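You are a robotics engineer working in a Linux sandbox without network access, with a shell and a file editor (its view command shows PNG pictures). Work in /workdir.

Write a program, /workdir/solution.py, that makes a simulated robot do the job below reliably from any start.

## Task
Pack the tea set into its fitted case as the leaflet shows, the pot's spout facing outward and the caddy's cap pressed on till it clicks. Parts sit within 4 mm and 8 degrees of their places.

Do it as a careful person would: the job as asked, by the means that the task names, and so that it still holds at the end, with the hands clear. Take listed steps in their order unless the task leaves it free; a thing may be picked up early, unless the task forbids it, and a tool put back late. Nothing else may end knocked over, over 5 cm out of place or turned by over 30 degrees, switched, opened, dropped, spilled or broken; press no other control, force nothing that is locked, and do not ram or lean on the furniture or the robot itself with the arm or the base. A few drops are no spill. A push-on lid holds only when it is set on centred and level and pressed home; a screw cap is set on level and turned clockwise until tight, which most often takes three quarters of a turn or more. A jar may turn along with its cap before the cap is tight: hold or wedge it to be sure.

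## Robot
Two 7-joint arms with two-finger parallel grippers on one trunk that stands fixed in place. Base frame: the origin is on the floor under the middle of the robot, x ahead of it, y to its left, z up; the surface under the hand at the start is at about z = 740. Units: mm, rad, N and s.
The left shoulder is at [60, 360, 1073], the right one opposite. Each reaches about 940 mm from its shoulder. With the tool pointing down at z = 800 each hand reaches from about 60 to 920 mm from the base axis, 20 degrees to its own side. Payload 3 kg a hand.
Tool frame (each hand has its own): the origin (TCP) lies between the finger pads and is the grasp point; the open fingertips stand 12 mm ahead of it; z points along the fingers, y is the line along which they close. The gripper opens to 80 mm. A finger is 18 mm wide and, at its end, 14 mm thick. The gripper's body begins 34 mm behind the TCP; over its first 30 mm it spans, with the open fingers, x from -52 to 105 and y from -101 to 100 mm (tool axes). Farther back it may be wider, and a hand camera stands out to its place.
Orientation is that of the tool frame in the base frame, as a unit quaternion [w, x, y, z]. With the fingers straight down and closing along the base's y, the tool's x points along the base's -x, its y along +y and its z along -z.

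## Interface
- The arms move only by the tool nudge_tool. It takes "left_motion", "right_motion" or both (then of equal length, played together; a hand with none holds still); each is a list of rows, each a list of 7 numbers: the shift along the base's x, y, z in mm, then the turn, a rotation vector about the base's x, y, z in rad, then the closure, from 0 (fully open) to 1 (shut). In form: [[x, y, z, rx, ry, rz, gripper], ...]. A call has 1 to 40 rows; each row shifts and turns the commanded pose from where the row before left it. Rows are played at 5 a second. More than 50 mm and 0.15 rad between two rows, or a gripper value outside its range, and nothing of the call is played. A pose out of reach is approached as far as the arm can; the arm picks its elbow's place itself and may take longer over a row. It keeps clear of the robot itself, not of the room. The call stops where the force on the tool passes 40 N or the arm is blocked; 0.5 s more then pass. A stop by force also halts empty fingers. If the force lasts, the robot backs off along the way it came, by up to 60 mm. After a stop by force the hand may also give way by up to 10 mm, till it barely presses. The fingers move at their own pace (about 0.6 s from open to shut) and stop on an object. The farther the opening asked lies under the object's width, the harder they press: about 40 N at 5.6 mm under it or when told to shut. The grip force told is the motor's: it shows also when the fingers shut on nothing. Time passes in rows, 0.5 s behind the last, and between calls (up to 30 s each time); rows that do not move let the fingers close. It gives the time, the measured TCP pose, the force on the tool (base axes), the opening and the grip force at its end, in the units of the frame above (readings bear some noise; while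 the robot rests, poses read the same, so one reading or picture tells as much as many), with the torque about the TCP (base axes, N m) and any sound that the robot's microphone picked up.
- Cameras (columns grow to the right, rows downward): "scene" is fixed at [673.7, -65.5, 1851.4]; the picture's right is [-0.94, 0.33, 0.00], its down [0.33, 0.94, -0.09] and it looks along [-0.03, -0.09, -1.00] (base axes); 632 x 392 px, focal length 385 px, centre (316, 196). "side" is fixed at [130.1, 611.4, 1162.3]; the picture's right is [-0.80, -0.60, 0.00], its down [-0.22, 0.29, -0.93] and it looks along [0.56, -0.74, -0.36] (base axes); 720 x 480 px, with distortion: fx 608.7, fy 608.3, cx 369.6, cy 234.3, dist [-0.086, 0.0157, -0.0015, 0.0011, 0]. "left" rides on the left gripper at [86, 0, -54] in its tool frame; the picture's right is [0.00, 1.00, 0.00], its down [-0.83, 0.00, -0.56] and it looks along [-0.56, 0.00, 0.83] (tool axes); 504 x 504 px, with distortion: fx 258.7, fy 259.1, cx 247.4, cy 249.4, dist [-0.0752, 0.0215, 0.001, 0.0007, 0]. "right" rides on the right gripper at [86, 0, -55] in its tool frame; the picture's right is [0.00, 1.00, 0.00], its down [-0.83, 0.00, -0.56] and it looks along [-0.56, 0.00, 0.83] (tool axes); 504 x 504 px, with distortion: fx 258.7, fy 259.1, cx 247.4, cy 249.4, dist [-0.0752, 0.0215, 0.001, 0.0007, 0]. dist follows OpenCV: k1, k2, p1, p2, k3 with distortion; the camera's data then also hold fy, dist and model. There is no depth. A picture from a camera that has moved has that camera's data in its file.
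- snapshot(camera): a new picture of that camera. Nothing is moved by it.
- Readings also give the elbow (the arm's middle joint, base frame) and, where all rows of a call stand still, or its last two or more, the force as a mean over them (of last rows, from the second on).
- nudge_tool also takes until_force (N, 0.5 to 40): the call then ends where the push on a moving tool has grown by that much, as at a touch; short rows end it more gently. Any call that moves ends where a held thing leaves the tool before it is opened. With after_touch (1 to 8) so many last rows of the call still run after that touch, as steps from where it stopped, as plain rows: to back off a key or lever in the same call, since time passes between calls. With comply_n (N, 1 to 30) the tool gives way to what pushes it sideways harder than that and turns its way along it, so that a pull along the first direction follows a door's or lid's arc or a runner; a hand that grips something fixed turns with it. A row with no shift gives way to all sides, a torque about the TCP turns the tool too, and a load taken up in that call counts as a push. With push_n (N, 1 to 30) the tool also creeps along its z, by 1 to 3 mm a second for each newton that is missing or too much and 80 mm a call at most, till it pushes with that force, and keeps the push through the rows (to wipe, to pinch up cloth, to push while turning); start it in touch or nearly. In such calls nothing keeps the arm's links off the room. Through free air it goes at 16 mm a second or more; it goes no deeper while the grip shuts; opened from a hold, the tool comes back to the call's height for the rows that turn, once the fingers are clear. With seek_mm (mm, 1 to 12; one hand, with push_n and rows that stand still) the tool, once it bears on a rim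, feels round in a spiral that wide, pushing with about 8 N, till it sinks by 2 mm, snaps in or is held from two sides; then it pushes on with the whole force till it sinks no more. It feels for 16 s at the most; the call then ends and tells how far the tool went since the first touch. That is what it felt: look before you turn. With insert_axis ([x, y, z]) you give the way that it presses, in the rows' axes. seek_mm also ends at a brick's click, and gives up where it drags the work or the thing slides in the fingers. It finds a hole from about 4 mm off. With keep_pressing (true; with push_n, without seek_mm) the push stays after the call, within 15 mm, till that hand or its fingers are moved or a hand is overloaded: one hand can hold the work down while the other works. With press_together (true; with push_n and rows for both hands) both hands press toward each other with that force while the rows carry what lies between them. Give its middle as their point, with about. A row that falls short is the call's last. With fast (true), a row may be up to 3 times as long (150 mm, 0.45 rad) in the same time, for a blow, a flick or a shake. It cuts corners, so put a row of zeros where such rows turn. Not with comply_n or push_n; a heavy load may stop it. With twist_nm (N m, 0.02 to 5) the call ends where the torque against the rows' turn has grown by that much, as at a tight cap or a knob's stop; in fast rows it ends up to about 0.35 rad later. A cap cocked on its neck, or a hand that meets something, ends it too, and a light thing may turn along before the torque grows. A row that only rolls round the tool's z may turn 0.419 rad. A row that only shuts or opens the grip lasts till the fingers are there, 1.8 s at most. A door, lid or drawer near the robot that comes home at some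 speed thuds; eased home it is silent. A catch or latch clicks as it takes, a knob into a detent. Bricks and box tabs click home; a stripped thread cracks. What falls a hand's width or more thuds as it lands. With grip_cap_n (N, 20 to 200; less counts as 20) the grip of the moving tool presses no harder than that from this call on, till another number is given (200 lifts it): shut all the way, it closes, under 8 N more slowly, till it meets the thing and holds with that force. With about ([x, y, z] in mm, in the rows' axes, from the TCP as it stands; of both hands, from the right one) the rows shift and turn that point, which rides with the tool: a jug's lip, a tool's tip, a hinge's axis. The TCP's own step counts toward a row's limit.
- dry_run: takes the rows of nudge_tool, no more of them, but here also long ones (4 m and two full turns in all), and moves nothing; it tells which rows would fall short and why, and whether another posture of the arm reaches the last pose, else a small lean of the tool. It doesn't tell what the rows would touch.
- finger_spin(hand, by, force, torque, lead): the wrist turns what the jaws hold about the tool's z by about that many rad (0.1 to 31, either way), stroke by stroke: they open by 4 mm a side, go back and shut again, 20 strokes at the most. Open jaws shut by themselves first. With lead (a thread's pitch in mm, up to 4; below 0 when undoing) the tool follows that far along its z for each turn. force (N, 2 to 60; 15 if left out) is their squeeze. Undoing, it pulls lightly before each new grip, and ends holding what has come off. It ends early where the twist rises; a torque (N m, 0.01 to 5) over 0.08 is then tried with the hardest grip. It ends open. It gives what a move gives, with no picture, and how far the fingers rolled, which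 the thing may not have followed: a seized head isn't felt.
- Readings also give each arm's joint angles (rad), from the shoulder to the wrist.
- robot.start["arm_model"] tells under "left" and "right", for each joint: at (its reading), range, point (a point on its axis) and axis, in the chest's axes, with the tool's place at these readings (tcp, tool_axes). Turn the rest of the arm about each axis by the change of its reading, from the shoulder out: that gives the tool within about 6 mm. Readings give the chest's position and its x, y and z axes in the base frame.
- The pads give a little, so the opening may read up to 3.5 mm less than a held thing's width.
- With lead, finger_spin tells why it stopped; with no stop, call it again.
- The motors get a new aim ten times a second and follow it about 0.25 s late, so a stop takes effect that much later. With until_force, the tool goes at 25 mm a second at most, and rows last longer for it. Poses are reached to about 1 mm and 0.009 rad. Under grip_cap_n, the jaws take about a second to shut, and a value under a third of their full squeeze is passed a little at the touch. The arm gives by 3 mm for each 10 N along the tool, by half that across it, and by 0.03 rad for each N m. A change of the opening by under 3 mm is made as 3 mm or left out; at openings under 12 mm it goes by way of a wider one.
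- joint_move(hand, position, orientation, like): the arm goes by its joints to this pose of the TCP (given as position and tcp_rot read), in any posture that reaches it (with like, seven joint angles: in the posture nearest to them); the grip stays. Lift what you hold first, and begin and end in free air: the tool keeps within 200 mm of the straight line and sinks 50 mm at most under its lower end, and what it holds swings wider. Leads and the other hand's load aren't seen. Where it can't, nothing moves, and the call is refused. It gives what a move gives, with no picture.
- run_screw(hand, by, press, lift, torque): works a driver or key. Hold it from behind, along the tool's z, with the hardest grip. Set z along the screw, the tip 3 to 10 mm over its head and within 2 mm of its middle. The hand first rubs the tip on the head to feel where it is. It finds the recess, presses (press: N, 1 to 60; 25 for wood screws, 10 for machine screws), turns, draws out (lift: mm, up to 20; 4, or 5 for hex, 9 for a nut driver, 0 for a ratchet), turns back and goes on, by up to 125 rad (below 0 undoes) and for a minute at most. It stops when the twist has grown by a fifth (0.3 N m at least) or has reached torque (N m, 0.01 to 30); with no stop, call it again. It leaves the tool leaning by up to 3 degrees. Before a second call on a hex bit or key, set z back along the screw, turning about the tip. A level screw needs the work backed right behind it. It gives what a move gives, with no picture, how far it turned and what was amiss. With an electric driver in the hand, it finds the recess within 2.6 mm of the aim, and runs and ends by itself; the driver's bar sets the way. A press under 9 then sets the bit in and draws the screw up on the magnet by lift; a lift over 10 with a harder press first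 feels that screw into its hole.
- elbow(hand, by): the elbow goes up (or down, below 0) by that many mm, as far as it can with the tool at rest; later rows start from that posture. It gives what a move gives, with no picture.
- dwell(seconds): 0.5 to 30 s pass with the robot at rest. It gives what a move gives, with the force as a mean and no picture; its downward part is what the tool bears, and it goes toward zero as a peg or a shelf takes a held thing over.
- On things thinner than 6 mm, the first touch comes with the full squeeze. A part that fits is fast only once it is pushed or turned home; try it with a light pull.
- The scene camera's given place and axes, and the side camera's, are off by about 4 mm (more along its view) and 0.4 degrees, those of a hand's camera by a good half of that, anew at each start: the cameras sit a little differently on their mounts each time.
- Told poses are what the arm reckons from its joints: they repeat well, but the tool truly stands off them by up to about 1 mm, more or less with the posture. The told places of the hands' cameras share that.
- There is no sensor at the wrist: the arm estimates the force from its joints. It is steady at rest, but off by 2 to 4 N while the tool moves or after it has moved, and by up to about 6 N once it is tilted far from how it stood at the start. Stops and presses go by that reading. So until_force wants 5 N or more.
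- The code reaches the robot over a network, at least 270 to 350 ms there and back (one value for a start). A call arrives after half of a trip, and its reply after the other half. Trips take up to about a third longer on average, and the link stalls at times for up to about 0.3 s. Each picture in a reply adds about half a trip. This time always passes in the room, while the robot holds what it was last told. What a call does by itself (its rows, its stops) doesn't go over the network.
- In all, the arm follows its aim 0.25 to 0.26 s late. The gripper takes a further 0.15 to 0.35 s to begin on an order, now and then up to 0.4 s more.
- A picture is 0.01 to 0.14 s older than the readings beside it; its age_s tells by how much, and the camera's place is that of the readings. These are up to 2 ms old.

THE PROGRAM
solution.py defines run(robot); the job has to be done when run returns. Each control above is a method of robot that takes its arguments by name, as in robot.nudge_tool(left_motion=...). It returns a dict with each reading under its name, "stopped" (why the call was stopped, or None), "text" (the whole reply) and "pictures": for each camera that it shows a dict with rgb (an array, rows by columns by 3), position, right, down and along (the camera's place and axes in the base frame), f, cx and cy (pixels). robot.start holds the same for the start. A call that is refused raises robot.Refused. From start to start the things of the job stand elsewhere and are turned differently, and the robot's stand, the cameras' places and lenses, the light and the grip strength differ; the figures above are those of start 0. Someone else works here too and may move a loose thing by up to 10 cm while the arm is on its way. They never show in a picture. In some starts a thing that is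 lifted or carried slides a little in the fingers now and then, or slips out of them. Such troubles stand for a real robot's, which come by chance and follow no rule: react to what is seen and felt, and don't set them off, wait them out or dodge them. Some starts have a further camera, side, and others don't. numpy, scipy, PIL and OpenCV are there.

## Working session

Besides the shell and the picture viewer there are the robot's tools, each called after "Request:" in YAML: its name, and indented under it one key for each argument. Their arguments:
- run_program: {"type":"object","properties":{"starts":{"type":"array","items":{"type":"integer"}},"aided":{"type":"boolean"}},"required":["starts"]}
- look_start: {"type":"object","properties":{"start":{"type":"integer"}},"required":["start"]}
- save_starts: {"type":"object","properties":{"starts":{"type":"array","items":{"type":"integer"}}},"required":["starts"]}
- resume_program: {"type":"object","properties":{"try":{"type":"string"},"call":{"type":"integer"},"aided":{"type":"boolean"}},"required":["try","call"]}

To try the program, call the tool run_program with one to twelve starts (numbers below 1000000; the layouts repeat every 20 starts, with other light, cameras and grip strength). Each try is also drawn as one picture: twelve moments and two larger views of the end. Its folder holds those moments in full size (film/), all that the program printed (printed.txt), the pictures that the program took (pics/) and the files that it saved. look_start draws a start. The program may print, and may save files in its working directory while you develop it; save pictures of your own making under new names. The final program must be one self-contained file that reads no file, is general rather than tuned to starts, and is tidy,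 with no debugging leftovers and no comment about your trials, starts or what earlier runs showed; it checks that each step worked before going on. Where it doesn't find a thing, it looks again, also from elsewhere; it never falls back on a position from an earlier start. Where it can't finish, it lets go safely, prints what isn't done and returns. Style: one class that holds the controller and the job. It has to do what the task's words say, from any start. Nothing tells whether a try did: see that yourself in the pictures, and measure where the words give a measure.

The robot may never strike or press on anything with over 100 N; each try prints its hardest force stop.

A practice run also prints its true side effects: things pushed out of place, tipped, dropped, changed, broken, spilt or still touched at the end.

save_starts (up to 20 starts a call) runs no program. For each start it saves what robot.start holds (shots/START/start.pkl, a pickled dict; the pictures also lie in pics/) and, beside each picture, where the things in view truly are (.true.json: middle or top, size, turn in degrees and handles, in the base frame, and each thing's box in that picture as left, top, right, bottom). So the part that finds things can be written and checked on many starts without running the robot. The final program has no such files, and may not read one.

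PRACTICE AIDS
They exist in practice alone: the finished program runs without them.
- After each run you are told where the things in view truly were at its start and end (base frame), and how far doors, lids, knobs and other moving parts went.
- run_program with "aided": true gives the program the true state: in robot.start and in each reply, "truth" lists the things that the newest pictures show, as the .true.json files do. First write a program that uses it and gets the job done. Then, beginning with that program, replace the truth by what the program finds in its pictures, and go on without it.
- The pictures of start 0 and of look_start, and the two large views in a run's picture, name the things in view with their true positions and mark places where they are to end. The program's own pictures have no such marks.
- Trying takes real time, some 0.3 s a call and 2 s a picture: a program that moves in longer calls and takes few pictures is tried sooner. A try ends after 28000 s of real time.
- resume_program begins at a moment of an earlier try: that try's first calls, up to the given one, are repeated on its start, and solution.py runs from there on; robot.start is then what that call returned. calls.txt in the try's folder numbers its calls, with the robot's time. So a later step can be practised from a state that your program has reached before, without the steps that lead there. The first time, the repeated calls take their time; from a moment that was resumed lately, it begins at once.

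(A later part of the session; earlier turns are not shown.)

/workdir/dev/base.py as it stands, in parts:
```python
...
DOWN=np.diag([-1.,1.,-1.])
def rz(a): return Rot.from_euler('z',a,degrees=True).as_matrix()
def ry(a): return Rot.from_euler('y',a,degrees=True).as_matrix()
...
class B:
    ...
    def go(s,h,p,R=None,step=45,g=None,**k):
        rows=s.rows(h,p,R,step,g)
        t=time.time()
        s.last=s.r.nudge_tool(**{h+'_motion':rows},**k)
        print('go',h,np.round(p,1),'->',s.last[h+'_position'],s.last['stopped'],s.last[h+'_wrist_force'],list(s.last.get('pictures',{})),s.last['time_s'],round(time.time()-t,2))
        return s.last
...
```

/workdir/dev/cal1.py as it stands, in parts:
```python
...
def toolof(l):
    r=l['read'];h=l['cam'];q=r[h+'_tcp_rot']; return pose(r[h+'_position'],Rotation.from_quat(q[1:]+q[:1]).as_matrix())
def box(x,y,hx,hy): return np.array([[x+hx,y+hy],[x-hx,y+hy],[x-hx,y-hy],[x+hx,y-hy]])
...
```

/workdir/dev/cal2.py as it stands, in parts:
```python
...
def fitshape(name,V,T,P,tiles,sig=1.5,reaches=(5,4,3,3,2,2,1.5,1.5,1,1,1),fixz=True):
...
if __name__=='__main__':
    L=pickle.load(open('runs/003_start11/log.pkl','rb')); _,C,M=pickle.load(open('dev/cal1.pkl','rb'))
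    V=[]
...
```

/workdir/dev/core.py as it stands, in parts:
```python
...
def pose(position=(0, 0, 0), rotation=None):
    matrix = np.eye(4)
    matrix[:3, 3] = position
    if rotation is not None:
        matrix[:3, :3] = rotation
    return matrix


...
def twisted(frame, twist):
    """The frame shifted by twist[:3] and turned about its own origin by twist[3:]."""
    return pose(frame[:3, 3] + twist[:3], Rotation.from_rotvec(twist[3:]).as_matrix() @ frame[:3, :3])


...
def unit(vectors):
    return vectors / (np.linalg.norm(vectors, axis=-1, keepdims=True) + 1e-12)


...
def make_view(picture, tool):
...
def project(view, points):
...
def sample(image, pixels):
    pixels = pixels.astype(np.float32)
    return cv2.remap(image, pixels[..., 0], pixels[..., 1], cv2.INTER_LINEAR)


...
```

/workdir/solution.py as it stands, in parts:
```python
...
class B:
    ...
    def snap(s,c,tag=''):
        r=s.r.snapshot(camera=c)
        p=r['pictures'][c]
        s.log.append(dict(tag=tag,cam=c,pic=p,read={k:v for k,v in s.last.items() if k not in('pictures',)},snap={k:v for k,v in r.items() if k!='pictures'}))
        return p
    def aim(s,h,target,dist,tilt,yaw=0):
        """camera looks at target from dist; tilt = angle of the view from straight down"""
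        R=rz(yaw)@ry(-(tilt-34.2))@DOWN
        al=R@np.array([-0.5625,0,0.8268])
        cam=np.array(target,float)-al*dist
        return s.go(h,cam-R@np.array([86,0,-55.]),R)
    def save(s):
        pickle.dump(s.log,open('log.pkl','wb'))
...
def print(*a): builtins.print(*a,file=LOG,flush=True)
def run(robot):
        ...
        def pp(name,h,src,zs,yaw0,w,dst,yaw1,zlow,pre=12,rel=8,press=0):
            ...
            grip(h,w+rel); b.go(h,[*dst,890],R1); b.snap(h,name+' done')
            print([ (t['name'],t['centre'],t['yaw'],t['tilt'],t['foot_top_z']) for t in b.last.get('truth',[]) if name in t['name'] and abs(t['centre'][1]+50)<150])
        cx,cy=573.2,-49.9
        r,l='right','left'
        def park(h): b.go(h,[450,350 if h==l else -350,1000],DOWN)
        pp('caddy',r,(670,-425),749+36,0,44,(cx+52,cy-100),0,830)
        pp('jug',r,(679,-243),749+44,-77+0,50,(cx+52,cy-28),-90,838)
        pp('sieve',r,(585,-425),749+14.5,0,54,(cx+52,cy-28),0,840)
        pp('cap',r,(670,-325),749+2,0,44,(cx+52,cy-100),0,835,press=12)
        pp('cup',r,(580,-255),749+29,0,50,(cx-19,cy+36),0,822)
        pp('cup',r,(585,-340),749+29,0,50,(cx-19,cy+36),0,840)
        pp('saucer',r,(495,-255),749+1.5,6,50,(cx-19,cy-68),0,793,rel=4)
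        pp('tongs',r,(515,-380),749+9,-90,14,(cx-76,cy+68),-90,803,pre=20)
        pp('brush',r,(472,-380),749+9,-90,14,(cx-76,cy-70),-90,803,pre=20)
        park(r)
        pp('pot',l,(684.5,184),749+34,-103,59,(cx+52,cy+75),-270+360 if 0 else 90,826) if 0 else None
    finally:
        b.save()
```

```bash
cd /workdir; python3 - <<'E'
s=open('solution.py').read()
s=s.replace("(670,-325),749+2","(664,-327),749+3")
s=s[:s.index("        pp('pot'")]+"""        pp('pot',l,(684.5,184),749+34,77.4,59,(cx+52,cy+75),-90,826)
        pp('infuser',l,(699,303),749+31,0,41,(cx+52,cy+75),0,860)
        pp('lid',l,(578,150),749+14,0,13,(cx+52,cy+75),0,842,pre=20)
        pp('saucer',l,(495,155),749+1.5,-6,50,(cx-19,cy-68),0,793,rel=4)
        pp('saucer',l,(490,240),749+1.5,-2,50,(cx-19,cy-68),0,793,rel=4)
        for yaw,tilt,d in [(0,0,260),(0,45,260),(-70,50,230)]:
            b.aim(l,[575,-50,800],d,tilt,yaw); b.snap(l,'end')
        park(l)
    finally:
        b.save()
"""
open('solution.py','w').write(s)
E
```

```text
(no output)
```

Request:
run_program:
  starts: [11]
  aided: true

```text
start 11: the program ran to its end; ended at 573 s after 409 calls; force stops 7, the hardest at 126 N; side effects: none; picture: runs/004_start11/film.png
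truly, at the start (base frame, mm): small clay pot middle [685.0, 184.0, 775.0], turned 75.0 degrees; steel infuser middle [699.0, 303.0, 768.0], turned 175.0 degrees; clay pot lid middle [578.0, 150.0, 761.0], turned -90.0 degrees; pale green serving jug middle [679.0, -243.0, 778.0], turned -77.0 degrees; bamboo sieve middle [585.0, -425.0, 760.0], turned -90.0 degrees; blue tea caddy middle [670.0, -425.0, 779.0], turned -90.0 degrees; pale green tasting cup middle [575.0, 240.0, 767.0], turned -90.0 degrees; pale green tasting cup middle [613.0, 342.0, 767.0], turned -5.0 degrees; pale green tasting cup middle [580.0, -255.0, 767.0], turned -90.0 degrees; pale green tasting cup middle [585.0, -340.0, 767.0], turned -90.0 degrees; square bamboo saucer middle [495.0, 155.0, 753.0], turned -96.0 degrees; square bamboo saucer middle [490.0, 240.0, 753.0], turned -92.0 degrees; square bamboo saucer middle [521.0, 324.0, 753.0], turned 127.0 degrees; square bamboo saucer middle [495.0, -255.0, 753.0], turned -84.0 degrees; bamboo tongs middle [515.0, -381.0, 756.0], turned -90.0 degrees; bamboo pot brush middle [472.0, -380.0, 756.0], turned -90.0 degrees
truly, at the end (base frame, mm): small clay pot middle [627.0, 24.0, 813.0], turned -92.0 degrees; steel infuser middle [628.0, 25.0, 828.0], turned 177.0 degrees; clay pot lid middle [628.0, 24.0, 852.0], turned -90.0 degrees; pale green serving jug middle [789.0, -219.0, 761.0], turned 176.0 degrees; bamboo sieve middle [629.0, -95.0, 798.0], turned -87.0 degrees; blue tea caddy middle [646.0, -422.0, 779.0], turned -117.0 degrees; pale green tasting cup middle [575.0, 240.0, 767.0], turned -90.0 degrees; pale green tasting cup middle [613.0, 342.0, 767.0], turned -5.0 degrees; pale green tasting cup middle [572.0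, -268.0, 769.0], turned -96.0 degrees; pale green tasting cup middle [552.0, -14.0, 767.0], turned -87.0 degrees; square bamboo saucer middle [556.0, -116.0, 799.0], turned -92.0 degrees; square bamboo saucer middle [558.0, -119.0, 807.0], turned -91.0 degrees; square bamboo saucer middle [521.0, 324.0, 753.0], turned 127.0 degrees; square bamboo saucer middle [556.0, -116.0, 791.0], turned -92.0 degrees; bamboo tongs middle [497.0, 18.0, 756.0], turned -90.0 degrees; bamboo pot brush middle [472.0, -128.0, 756.0], turned -107.0 degrees
```

```bash
cd /workdir; grep -v '^go' runs/004*/log.txt | grep -v '^grip\|^lifted' | sed 's/ {}$//; s/\[[-0-9., ]*\] F/F/' | cut -c1-260
```

```text
dwell [600.1, -300.1, 900.1] F [-0.4, -0.6, -0.9] gap 79.9 0.1 None 4.9
dwell [600.0, -300.1, 900.0] F [-0.4, -0.7, -1.0] gap 79.9 0.1 None 6.3
[0, 0, 0] [600.0, -300.1, 900.0] F [-0.3, -0.6, -1.0] gap 79.9 0.1 None 7.3
[0, 0, 0] [600.0, -300.1, 900.0] F [-0.3, -0.7, -1.0] gap 79.9 0.0 None 8.3
[0.5, 0, 0] [600.1, -300.1, 900.0] F [-0.3, -0.7, -1.0] gap 79.9 0.1 None 9.3
[0.5, 0, 0] [601.2, -300.4, 900.5] F [-0.3, -0.5, -0.7] gap 79.9 0.0 None 10.3
[-0.5, 0, 0] [600.3, -299.9, 900.0] F [-0.1, -0.8, -1.0] gap 79.9 0.0 None 11.4
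[0, 0.5, 0] [600.4, -299.9, 900.0] F [-0.2, -0.8, -0.9] gap 79.9 0.1 None 12.4
[0, -0.5, 0] [600.3, -299.9, 900.0] F [-0.3, -0.9, -1.0] gap 79.9 0.1 None 13.5
settled [600.4, -300.1, 860.3] F [0.1, -1.0, -2.3] gap 79.9 0.0 None 15.3
dwell [600.4, -300.1, 860.4] F [0.0, -1.1, -2.4] gap 79.9 0.0 None 16.6
===== caddy
held [674.2, -419.2, 807.1] F [1.3, -1.3, 0.3] gap 36.6 0.1 None 29.2
touch [625.6, -150.1, 792.4] F [0.3, -0.3, 0.3] gap 0.0 20.9 None 46.1
 ['time_s: 46.1', "right joints allow a turn about the tool's z of: [2.269, -4.712]", 'stops so far: 2, the hardest at 50 N']
dwell [625.6, -150.1, 792.4] F [0.3, -0.3, 0.4] gap 0.0 21.2 None 47.5
[]
===== jug
held [679.0, -242.0, 805.3] F [-0.4, -0.9, 1.1] gap 0.0 19.3 None 69.9
touch [625.4, -77.8, 799.9] F [0.9, -1.0, 0.6] gap 0.0 19.6 None 85.3
 ['time_s: 85.3', "right joints allow a turn about the tool's z of: [0.524, -6.283]", 'stops so far: 2, the hardest at 50 N']
dwell [625.4, -77.7, 800.1] F [0.8, -1.1, 0.5] gap 0.0 19.2 None 86.6
[]
===== sieve
held [585.8, -425.7, 775.3] F [0.6, -1.8, 0.9] gap 53.3 27.4 None 105.1
touch [625.0, -78.1, 813.1] F [0.8, -2.6, -0.1] gap 53.3 26.8 stopped in row 23 (right hand): the force on the tool changed by as much as was asked; the commanded pose now lies on the row's line, as far along as the tool got 135.8
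 ['time_s: 135.8', "right joints allow a turn about the tool's z of: [2.094, -4.712]", 'stops so far: 2, the hardest at 50 N', "stopped in row 23 (right hand): the force on the tool changed by as much as was asked; the commanded pose now lies on the row's line
dwell [625.1, -78.0, 813.1] F [0.7, -2.3, -0.3] gap 53.3 27.0 None 137.1
[('bamboo sieve', [625.0, -78.0, 798.0], -90.0, 0, [787.0, 809.0])]
===== cap
held [666.5, -326.6, 771.6] F [-0.2, 0.6, 25.8] gap 44.0 26.3 None 154.4
touch [625.1, -149.9, 810.0] F [0.1, 0.0, 0.9] gap 43.7 26.4 stopped in row 21 (right hand): the force on the tool changed by as much as was asked; the commanded pose now lies on the row's line, as far along as the tool got 184.2
 ['time_s: 184.2', "right joints allow a turn about the tool's z of: [2.269, -4.712]", 'stops so far: 3, the hardest at 82 N', "stopped in row 21 (right hand): the force on the tool changed by as much as was asked; the commanded pose now lies on the row's line
dwell [625.2, -149.9, 810.0] F [0.0, 0.0, 1.0] gap 43.7 26.6 None 185.5
press [624.9, -149.2, 808.6] F [-0.7, -0.5, 1.1] gap 43.7 26.5 stopped in row 9 (right hand): the force on the tool changed by as much as was asked; the commanded pose now lies on the row's line, as far along as the tool got 188.6
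['time_s: 188.6', "right joints allow a turn about the tool's z of: [2.269, -4.712]", 'stops so far: 3, the hardest at 82 N', "stopped in row 9 (right hand): the force on the tool changed by as much as was asked; the commanded pose now lies on the row's line, 
press [625.1, -149.7, 808.5] F [-0.6, -0.7, 0.7] gap 43.7 26.9 stopped in row 6 (right hand): the force on the tool changed by as much as was asked; the commanded pose now lies on the row's line, as far along as the tool got 190.7
['time_s: 190.7', "right joints allow a turn about the tool's z of: [2.269, -4.712]", 'stops so far: 3, the hardest at 82 N', "stopped in row 6 (right hand): the force on the tool changed by as much as was asked; the commanded pose now lies on the row's line, 
press [625.4, -149.5, 808.5] F [-0.5, -0.7, 0.5] gap 43.7 27.0 stopped in row 7 (right hand): the force on the tool changed by as much as was asked; the commanded pose now lies on the row's line, as far along as the tool got 193.0
['time_s: 193.0', "right joints allow a turn about the tool's z of: [2.269, -4.712]", 'stops so far: 3, the hardest at 82 N', "stopped in row 7 (right hand): the force on the tool changed by as much as was asked; the commanded pose now lies on the row's line, 
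[]
===== cup
held [581.4, -254.2, 798.6] F [1.5, 0.2, 3.1] gap 0.0 20.9 None 209.1
touch [554.0, -14.1, 784.0] F [0.5, -1.6, 1.2] gap 0.0 21.2 None 225.9
 ['time_s: 225.9', "right joints allow a turn about the tool's z of: [2.094, -4.887]", 'stops so far: 5, the hardest at 126 N']
dwell [554.0, -14.1, 784.1] F [0.5, -1.6, 1.2] gap 0.0 21.3 None 227.2
[]
===== cup
held [584.9, -339.8, 789.8] F [-0.5, -2.0, 1.1] gap 48.8 27.1 None 245.2
touch [554.4, -13.9, 801.6] F [0.1, -0.6, 1.2] gap 48.8 27.0 None 262.2
 ['time_s: 262.2', "right joints allow a turn about the tool's z of: [2.094, -4.887]", 'stops so far: 5, the hardest at 126 N']
dwell [554.4, -14.0, 801.8] F [0.0, -0.6, 1.2] gap 48.8 26.9 None 263.5
[('pale green tasting cup', [552.0, -14.0, 767.0], -87.0, 0, [749.0, 785.0])]
===== saucer
held [494.9, -255.3, 762.8] F [1.2, -1.7, 1.4] gap 49.2 26.9 None 280.9
touch [554.8, -118.0, 800.6] F [-1.2, -1.3, -0.3] gap 49.2 27.0 stopped in row 4 (right hand): the force on the tool changed by as much as was asked; the commanded pose now lies on the row's line, as far along as the tool got 293.6
 ['time_s: 293.6', "right joints allow a turn about the tool's z of: [2.269, -4.887]", 'stops so far: 5, the hardest at 126 N', "stopped in row 4 (right hand): the force on the tool changed by as much as was asked; the commanded pose now lies on the row's line
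dwell [554.8, -117.9, 800.6] F [-1.1, -1.3, -0.3] gap 49.2 27.0 None 294.9
[('square bamboo saucer', [555.0, -118.0, 791.0], -90.0, 0, [787.0, 795.0])]
===== tongs
held [515.0, -380.7, 770.3] F [0.0, -1.2, 1.5] gap 12.9 27.1 None 312.7
touch [497.4, 18.9, 770.1] F [0.1, -0.5, 0.5] gap 12.6 26.5 stopped in row 25 (right hand): the force on the tool changed by as much as was asked; the commanded pose now lies on the row's line, as far along as the tool got 330.4
 ['time_s: 330.4', "right joints allow a turn about the tool's z of: [0.349, -6.283]", 'stops so far: 5, the hardest at 126 N', "stopped in row 25 (right hand): the force on the tool changed by as much as was asked; the commanded pose now lies on the row's lin
dwell [497.3, 18.9, 770.1] F [0.1, -0.4, 0.4] gap 12.6 26.9 None 331.7
[('bamboo tongs', [497.0, 18.0, 756.0], -90.0, 0, [749.0, 764.0])]
===== brush
held [472.2, -379.8, 769.7] F [0.3, -0.9, 0.6] gap 13.3 26.8 None 348.8
touch [497.6, -120.4, 805.4] F [-1.1, -0.6, -0.4] gap 13.3 27.1 stopped in row 8 (right hand): the force on the tool changed by as much as was asked; the commanded pose now lies on the row's line, as far along as the tool got 363.9
 ['time_s: 363.9', "right joints allow a turn about the tool's z of: [0.698, -6.283]", 'stops so far: 5, the hardest at 126 N', "stopped in row 8 (right hand): the force on the tool changed by as much as was asked; the commanded pose now lies on the row's line
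dwell [497.6, -120.3, 805.6] F [-1.0, -0.5, -0.4] gap 13.3 26.8 None 365.2
[('bamboo pot brush', [472.0, -128.0, 756.0], -107.0, 90, [749.0, 763.0])]
===== pot
held [683.8, 183.6, 795.5] F [0.0, 2.2, 0.5] gap 58.5 26.7 None 386.5
touch [625.6, 24.3, 833.4] F [-0.7, 1.0, 1.3] gap 58.5 27.4 stopped in row 5 (left hand): the force on the tool changed by as much as was asked; the commanded pose now lies on the row's line, as far along as the tool got 402.4
 ['time_s: 402.4', "left joints allow a turn about the tool's z of: [3.142, -3.665]", 'stops so far: 5, the hardest at 126 N', "stopped in row 5 (left hand): the force on the tool changed by as much as was asked; the commanded pose now lies on the row's line, 
dwell [625.6, 24.3, 833.4] F [-0.9, 0.7, 1.5] gap 58.5 27.0 None 403.7
[('small clay pot', [627.0, 26.0, 813.0], -92.0, 0, [787.0, 839.0]), ('bamboo pot brush', [472.0, -128.0, 756.0], -107.0, 90, [749.0, 763.0])]
===== infuser
held [699.0, 303.4, 791.3] F [-0.6, 1.3, 1.1] gap 40.0 27.5 None 421.8
touch [625.8, 24.2, 850.9] F [-0.6, 1.0, 2.1] gap 40.0 27.1 stopped in row 14 (left hand): the force on the tool changed by as much as was asked; the commanded pose now lies on the row's line, as far along as the tool got 449.4
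 ['time_s: 449.4', "left joints allow a turn about the tool's z of: [4.712, -2.094]", 'stops so far: 5, the hardest at 126 N', "stopped in row 14 (left hand): the force on the tool changed by as much as was asked; the commanded pose now lies on the row's line,
dwell [625.8, 24.2, 850.9] F [-0.6, 0.8, 1.5] gap 40.0 26.8 None 450.8
[('steel infuser', [626.0, 25.0, 828.0], 175.0, 0, [809.0, 847.0])]
===== lid
held [577.9, 149.7, 775.1] F [1.2, 1.9, 0.6] gap 11.8 27.0 None 466.9
touch [628.0, 24.2, 864.4] F [-0.3, 1.3, 2.5] gap 11.8 27.0 stopped in row 4 (left hand): the force on the tool changed by as much as was asked; the commanded pose now lies on the row's line, as far along as the tool got 492.6
 ['time_s: 492.6', "left joints allow a turn about the tool's z of: [4.712, -2.094]", 'stops so far: 6, the hardest at 126 N', "stopped in row 4 (left hand): the force on the tool changed by as much as was asked; the commanded pose now lies on the row's line, 
dwell [628.0, 24.1, 864.4] F [-0.5, 1.3, 3.2] gap 11.8 26.8 None 494.0
[('clay pot lid', [628.0, 25.0, 852.0], -90.0, 0, [840.0, 864.0])]
===== saucer
held [494.5, 155.2, 762.4] F [0.1, 1.7, 0.4] gap 49.2 27.3 None 511.0
touch [553.6, -117.6, 806.6] F [0.2, -0.7, 1.0] gap 49.2 26.6 stopped in row 3 (left hand): the force on the tool changed by as much as was asked; the commanded pose now lies on the row's line, as far along as the tool got 523.9
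 ['time_s: 523.9', "left joints allow a turn about the tool's z of: [4.887, -1.745]", 'stops so far: 6, the hardest at 126 N', "stopped in row 3 (left hand): the force on the tool changed by as much as was asked; the commanded pose now lies on the row's line, 
dwell [553.7, -117.3, 806.6] F [-0.1, -0.2, 0.7] gap 49.2 27.1 None 525.3
[('square bamboo saucer', [555.0, -116.0, 799.0], -90.0, 0, [795.0, 803.0]), ('square bamboo saucer', [556.0, -118.0, 791.0], -90.0, 0, [787.0, 795.0])]
===== saucer
held [489.5, 240.1, 762.4] F [-0.1, 1.1, 0.5] gap 49.2 27.6 None 542.8
touch [557.4, -121.1, 814.4] F [-0.1, 1.8, 3.3] gap 49.2 27.0 stopped in row 3 (left hand): the force on the tool changed by as much as was asked; the commanded pose now lies on the row's line, as far along as the tool got 556.3
 ['time_s: 556.3', "left joints allow a turn about the tool's z of: [4.887, -1.745]", 'stops so far: 7, the hardest at 126 N', "stopped in row 3 (left hand): the force on the tool changed by as much as was asked; the commanded pose now lies on the row's line, 
dwell [557.1, -120.6, 814.4] F [0.5, 0.6, 4.2] gap 49.2 27.0 None 557.6
[('square bamboo saucer', [556.0, -116.0, 799.0], -92.0, 0, [795.0, 803.0]), ('square bamboo saucer', [558.0, -119.0, 807.0], -91.0, 0, [803.0, 811.0]), ('square bamboo saucer', [556.0, -116.0, 791.0], -92.0, 0, [787.0, 795.0])]
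```

```bash
cd /workdir; grep -A7 '= caddy\|= jug\|= cup' runs/004*/log.txt | grep '^go' | cut -c1-250; python3 - <<'E'
import pickle,cv2,numpy as np
L=pickle.load(open('runs/004_start11/log.pkl','rb'))
ims=[]
for i,l in enumerate(L):
    if l['tag'] in('caddy above','caddy held','jug above','jug held','sieve hover','cap above','cap held','cup above','cup held','saucer hover','end') and len(ims)<18:
        im=l['pic']['rgb'][::-1,::-1,::-1]; im=cv2.resize((255*(im/255.)**.7).astype(np.uint8),(330,330),interpolation=cv2.INTER_AREA); cv2.putText(im,f"{i} {l['tag']}",(3,15),0,.5,(0,0,255),1); ims.append(im)
ims+=[ims[0]*0]*(-len(ims)%6)
cv2.imwrite('view/a.jpg',np.vstack([np.hstack(ims[i:i+6]) for i in range(0,len(ims),6)]),[1,90])
E
```

```text
go right [ 600.4 -300.1  890. ] -> [600.0, -299.7, 889.9] None [-1.3, -0.2, -0.2] [] 18.1 1.31
go right [ 670 -425  880] -> [670.9, -425.6, 880.0] None [-0.4, -0.7, -0.2] [] 19.9 1.04
go right [ 670. -425.  797.] -> [670.9, -424.8, 808.9] stopped in row 2 (right hand): the force on the tool passed its limit at 48 N (the readings are from after the stop); the commanded pose is now the measured one [0.8, -0.6, 3.0] [] 21.9 2.0
go right [ 670. -425.  797.] -> [672.9, -424.4, 808.0] None [-0.9, 1.0, 21.1] [] 24.2 1.88
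go right [ 670. -425.  797.] -> [673.2, -424.3, 807.8] None [0.8, 0.9, 38.0] [] 26.6 1.94
go right [ 624.9 -149.5  890. ] -> [625.5, -149.8, 890.6] None [0.7, -0.7, -6.8] [] 57.3 2.92
go right [ 679 -243  880] -> [678.2, -242.0, 882.7] None [0.0, -2.1, -1.7] [] 60.1 5.1
go right [ 679. -243.  805.] -> [678.6, -243.3, 803.8] None [0.1, -1.1, -0.9] [] 61.9 1.3
go right [ 679. -243.  805.] -> [679.5, -243.4, 805.2] None [0.0, 0.1, 0.2] [] 64.3 0.68
go right [ 679. -243.  805.] -> [678.9, -242.1, 805.3] None [-0.4, -0.8, 1.1] [] 66.7 0.78
go right [ 625.2 -150.3  890. ] -> [625.2, -150.2, 889.8] None [0.7, -0.6, -0.7] [] 197.5 1.15
go right [ 580 -255  880] -> [579.8, -255.1, 880.1] None [0.7, -1.4, 0.3] [] 199.1 1.12
go right [ 580. -255.  790.] -> [579.8, -254.8, 799.2] stopped in row 3 (right hand): the force on the tool passed its limit at 126 N (the readings are from after the stop); the commanded pose is now the measured one [1.6, -1.5, 0.5] [] 201.2 1.86
go right [ 580. -255.  790.] -> [580.3, -255.0, 798.3] None [-6.3, -2.9, 19.8] [] 203.5 2.26
go right [ 580. -255.  790.] -> [581.1, -253.9, 798.3] stopped in row 1 (right hand): the force on the tool passed its limit at 46 N (the readings are from after the stop); the commanded pose is now the measured one [0.5, -0.1, 0.7] [] 206.1 4.01
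go right [554.4 -14.5 890. ] -> [554.4, -14.4, 890.8] None [0.4, -1.7, 0.1] [] 232.9 0.99
go right [ 585 -340  880] -> [584.6, -339.9, 880.8] None [-0.7, 0.1, 1.7] [] 235.4 1.62
go right [ 585. -340.  790.] -> [584.9, -340.0, 788.7] None [0.4, -2.6, 0.9] [] 237.3 1.03
go right [ 585. -340.  790.] -> [585.5, -339.9, 790.6] None [-0.2, -2.0, 1.6] [] 239.6 0.65
go right [ 585. -340.  790.] -> [584.8, -340.0, 790.2] None [0.0, -1.9, 1.8] [] 242.0 0.74
```

View /workdir/view/a.jpg

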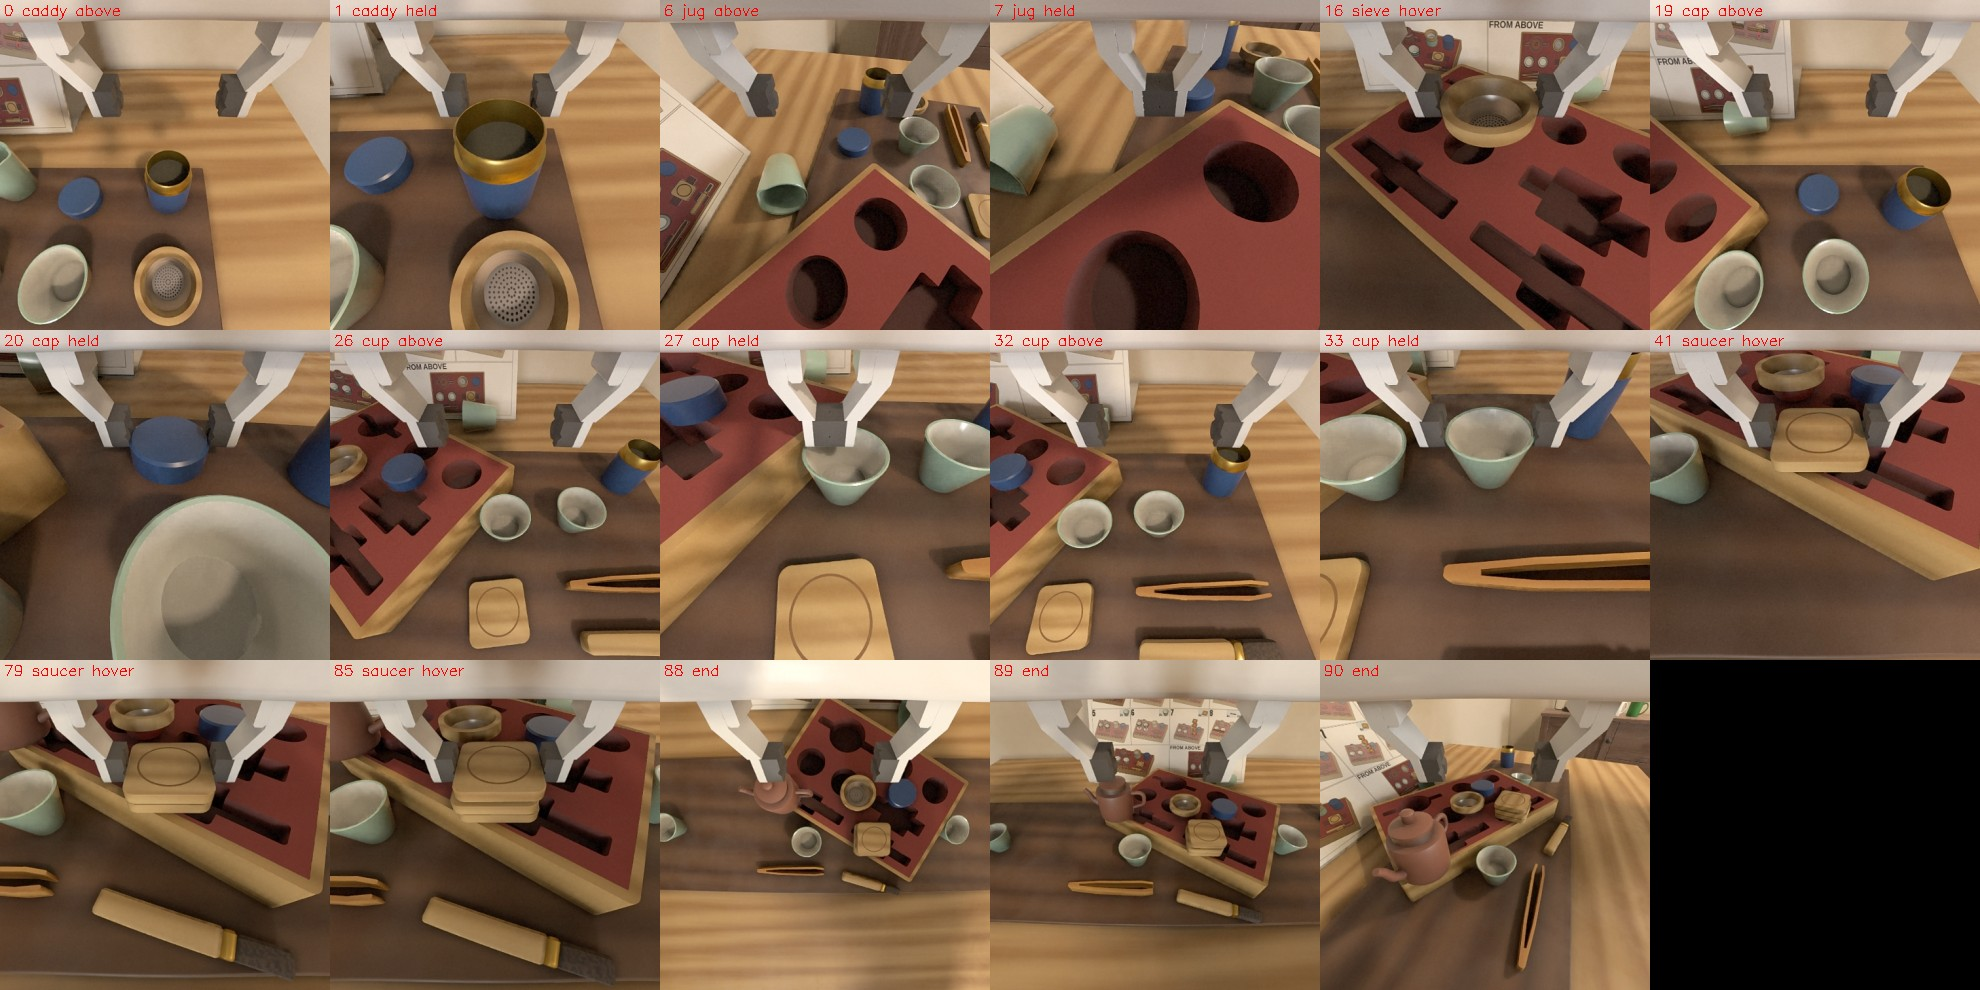

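```bash
cd /workdir; python3 - <<'E'
import sys,pickle; sys.path.insert(0,'dev')
from cal2 import *
L=pickle.load(open('runs/004_start11/log.pkl','rb')); _,C,M=pickle.load(open('dev/cal1.pkl','rb'))
def mv(l):
    v=make_view(l['pic'],toolof(l)); R=v.told[:3,:3]; m=M[int(l['cam']=='left')]; v.camera=twisted(v.told,np.r_[R@m[:3],R@m[3:]]); return v
print([ (t['name'],t['centre']) for t in L[0]['snap']['truth'] if 'caddy' in t['name']])
fitshape('cap',[mv(L[i]) for i in (0,1,19)],pose([665,-330,749.3]),dict(r0=22,h=14),[],reaches=(12,8,8,5,4,3,2,1,1,1))
ims=[]
for l in L:
    if 'under' in l['tag']:
        v=mv(l); r=l['read']; o='left' if l['cam']=='right' else 'right'; t=np.array(r[o+'_position'])
        n=480; s=8; g=(np.mgrid[0:n,0:n].transpose(1,2,0)-[n*.25,n/2])/s
        side=unit(np.cross(t-v.camera[:3,3],Z))
        P=t+g[...,:1]*-Z+g[...,1:]*side
        im=sample(v.rgb,project(v,P))[:,:,::-1]; im=(255*(im.clip(0,255)/255)**.6).astype(np.uint8).copy()
        for k in range(-30,46,5):
            cv2.putText(im,str(k),(0,int(n*.25+k*s)+4),0,.35,(0,255,255),1); cv2.putText(im,str(k),(int(n/2+k*s)-6,n-3),0,.35,(0,255,255),1)
            for k2 in range(-30,31,5): cv2.circle(im,(int(n/2+k2*s),int(n*.25+k*s)),1,(0,0,255),-1)
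        ims.append(im); print(l['tag'],t,v.camera[:3,3])
cv2.imwrite('view/a.jpg',np.hstack(ims),[1,90])
E
```

```text
[('blue tea caddy', [670.0, -425.0, 779.0])]
cap [ 664.35 -326.24  749.3 ] -11.9 [0.56 1.17 0.59] {'r0': 23.3, 'h': 13.3}
sieve under [519.7  -1.7 980.6] [483.46 214.21 968.47]
cap under [520.3   0.8 980.9] [482.45 214.12 967.26]
infuser under [520.8  -0.3 979.2] [ 482.8  -207.59  965.83]
lid under [519.7   0.3 980.7] [ 481.79 -207.29  965.04]
```

View /workdir/view/a.jpg

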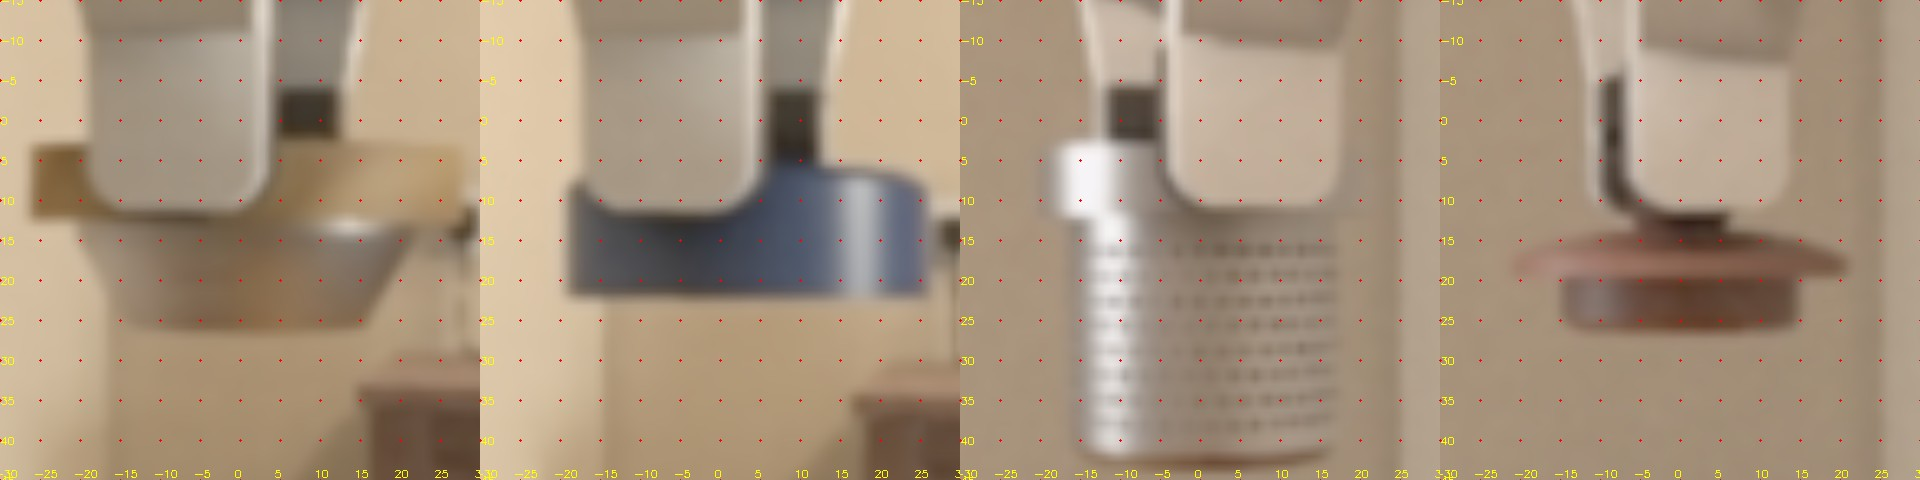

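```bash
cd /workdir; python3 - <<'E'
import sys,pickle; sys.path.insert(0,'dev')
from cal2 import *
L=pickle.load(open('runs/004_start11/log.pkl','rb'))
for l in L[:4]: print(l['tag'],l['read']['right_finger_gap'],l['read']['right_position'],l['read']['right_torque'],l['read']['right_wrist_force'],l['read']['right_elbow'],[ (t['centre'],t['yaw'],t['tilt']) for t in l['snap']['truth'] if 'caddy' in t['name']])
E
ls runs/004_start11/film; sed -n 12,22p runs/004*/calls.txt;  grep -A9 '= caddy' runs/004*/log.txt | grep '^grip' | cut -c1-350
```

```text
caddy above 55.9 [670.9, -425.6, 880.0] [0.12, -0.1, -0.17] [-0.4, -0.7, -0.2] [271.2, -382.0, 1320.9] [([670.0, -425.0, 779.0], -90.0, 0)]
caddy held 36.6 [674.2, -419.2, 807.1] [0.14, 0.04, -0.1] [1.3, -1.3, 0.3] [304.9, -384.8, 1287.2] [([646.0, -419.0, 779.0], -117.0, 0)]
caddy lifted 0.0 [669.7, -425.3, 899.9] [0.22, -0.05, -0.15] [0.1, -2.6, -1.0] [260.0, -381.0, 1330.0] [([646.0, -419.0, 779.0], -117.0, 0)]
caddy hover 0.0 [625.6, -150.1, 841.9] [-0.09, -0.11, 0.0] [-0.3, -0.5, 1.0] [274.1, -295.2, 1310.9] [([646.0, -419.0, 779.0], -117.0, 0)]
00_0s.png
01_22s.png
02_46s.png
03_85s.png
04_111s.png
05_144s.png
06_184s.png
07_228s.png
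08_281s.png
09_387s.png
10_480s.png
11_573s.png
12 15.3 s nudge_tool
13 16.6 s dwell
14 18.1 s nudge_tool
15 19.9 s nudge_tool
16 20.2 s snapshot
17 21.9 s nudge_tool
18 23.2 s dwell
19 24.2 s nudge_tool
20 25.5 s dwell
21 26.6 s nudge_tool
22 27.9 s nudge_tool
grip [674.4, -419.1, 806.8] [0.0, -0.002, 1.0, 0.011] F [0.0, -1.6, 0.2] gap 36.6 0.1 stopped in row 1 (right hand): the force on the tool passed its limit at 50 N (the readings are from after the stop); the commanded pose is now the measured one 27.9 {}
```

```bash
cd /workdir; cp solution.py dev/exp4.py; cat dev/base.py > solution.py; cat >> solution.py <<'E'
def run(robot):
    b=B(robot)
    for i in range(8):
        b.last=robot.nudge_tool(right_motion=[[0,0,-5.5,0,0,0,.3]]*2,until_force=7)
        b.snap('right')
        l=b.last
        print(l['right_position'],l['right_finger_gap'],l['right_wrist_force'],bool(l['stopped']),[(t['centre'],t['yaw']) for t in b.log[-1]['snap']['truth'] if 'caddy' in t['name']])
        if l['stopped']: break
    b.save()
E
```

```text
(no output)
```

Request:
resume_program:
  try: "004_start11"
  call: 15
  aided: true

```text
start 11: the program ran to its end; ended at 34 s after 16 calls; force stops 0; side effects: none; picture: runs/005_start11/film.png
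truly, at the start (base frame, mm): small clay pot middle [685.0, 184.0, 775.0], turned 75.0 degrees; steel infuser middle [699.0, 303.0, 768.0], turned 175.0 degrees; clay pot lid middle [578.0, 150.0, 761.0], turned -90.0 degrees; pale green serving jug middle [679.0, -243.0, 778.0], turned -77.0 degrees; bamboo sieve middle [585.0, -425.0, 760.0], turned -90.0 degrees; blue tea caddy middle [670.0, -425.0, 779.0], turned -90.0 degrees; pale green tasting cup middle [575.0, 240.0, 767.0], turned -90.0 degrees; pale green tasting cup middle [613.0, 342.0, 767.0], turned -5.0 degrees; pale green tasting cup middle [580.0, -255.0, 767.0], turned -90.0 degrees; pale green tasting cup middle [585.0, -340.0, 767.0], turned -90.0 degrees; square bamboo saucer middle [495.0, 155.0, 753.0], turned -96.0 degrees; square bamboo saucer middle [490.0, 240.0, 753.0], turned -92.0 degrees; square bamboo saucer middle [521.0, 324.0, 753.0], turned 127.0 degrees; square bamboo saucer middle [495.0, -255.0, 753.0], turned -84.0 degrees; bamboo tongs middle [515.0, -381.0, 756.0], turned -90.0 degrees; bamboo pot brush middle [472.0, -380.0, 756.0], turned -90.0 degrees
truly, at the end (base frame, mm): small clay pot middle [685.0, 184.0, 775.0], turned 75.0 degrees; steel infuser middle [699.0, 303.0, 768.0], turned 175.0 degrees; clay pot lid middle [578.0, 150.0, 761.0], turned -90.0 degrees; pale green serving jug middle [679.0, -243.0, 778.0], turned -77.0 degrees; bamboo sieve middle [585.0, -425.0, 760.0], turned -90.0 degrees; blue tea caddy middle [635.0, -380.0, 779.0], turned -92.0 degrees; pale green tasting cup middle [575.0, 240.0, 767.0], turned -90.0 degrees; pale green tasting cup middle [613.0, 342.0, 767.0], turned -5.0 degrees; pale green tasting cup middle [580.0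, -255.0, 767.0], turned -90.0 degrees; pale green tasting cup middle [585.0, -340.0, 767.0], turned -90.0 degrees; square bamboo saucer middle [495.0, 155.0, 753.0], turned -96.0 degrees; square bamboo saucer middle [490.0, 240.0, 753.0], turned -92.0 degrees; square bamboo saucer middle [521.0, 324.0, 753.0], turned 127.0 degrees; square bamboo saucer middle [495.0, -255.0, 753.0], turned -84.0 degrees; bamboo tongs middle [515.0, -380.0, 756.0], turned -90.0 degrees; bamboo pot brush middle [472.0, -380.0, 756.0], turned -90.0 degrees
[670.3, -425.6, 868.2] 55.9 [-2.0, 0.8, 1.0] False [([635.0, -380.0, 779.0], -92.0)]
[670.7, -425.5, 857.8] 55.9 [-1.1, 0.4, 0.0] False [([635.0, -380.0, 779.0], -92.0)]
[670.7, -425.3, 847.1] 55.9 [-1.2, -0.9, 0.8] False [([635.0, -380.0, 779.0], -92.0)]
[670.4, -425.4, 835.5] 55.9 [-0.2, -0.4, 0.7] False [([635.0, -380.0, 779.0], -92.0)]
[670.6, -425.3, 825.0] 55.9 [0.3, -1.3, 0.6] False [([635.0, -380.0, 779.0], -92.0)]
[670.3, -425.3, 813.8] 55.9 [1.2, -1.5, -0.8] False [([635.0, -380.0, 779.0], -92.0)]
[670.2, -425.4, 802.5] 55.9 [0.3, -2.8, 0.1] False [([635.0, -380.0, 779.0], -92.0)]
[670.9, -425.7, 792.0] 55.9 [-1.0, -1.5, -1.2] False [([635.0, -380.0, 779.0], -92.0)]
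```

```bash
cd /workdir; cat dev/base.py > solution.py; cat >> solution.py <<'E'
import builtins
LOG=open('log.txt','w')
def print(*a): builtins.print(*a,file=LOG,flush=True)
def run(robot):
    b=B(robot)
    lid=[t for t in robot.start['truth'] if 'lid' in t['name']][0]['centre']
    c=np.array([lid[0]-4.8,lid[1]-200,787])
    def cam(h,p,tilt,yaw,tag):
        R=rz(yaw)@ry(-(tilt-34.2))@DOWN
        rows=b.rows(h,np.array(p)-R@np.array([86,0,-55.]),R)
        b.last=robot.nudge_tool(**{h+'_motion':rows+[[0]*7]*2}); print(tag,b.last['stopped'],b.last[h+'_position'],b.last[h+'_joint angles']); b.snap(h,tag)
    try:
        b.go('left',[400,400,1080],DOWN)
        cam('right',[450,-60,1140],22,0,'lookout')
        for h,s in (('right',-1),('left',1)):
            for d,tilt,yaw in [((-60,0,230),15,0),((-150,0,170),40,0),((-30,s*110,180),30,-s*80),((-70,-s*90,180),30,s*45)]:
                cam(h,c+d,tilt,yaw,'case')
            for dx,dy in [(-10,230),(-10,430),(-110,430),(-110,230),(-210,230),(-210,430)]:
                cam(h,c+[dx,s*dy,235],23,0,'survey')
            b.go(h,[400,s*400,1080],DOWN)
    finally:
        b.log.append(dict(tag='start',start=robot.start))
        b.save()
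E
```

```text
(no output)
```

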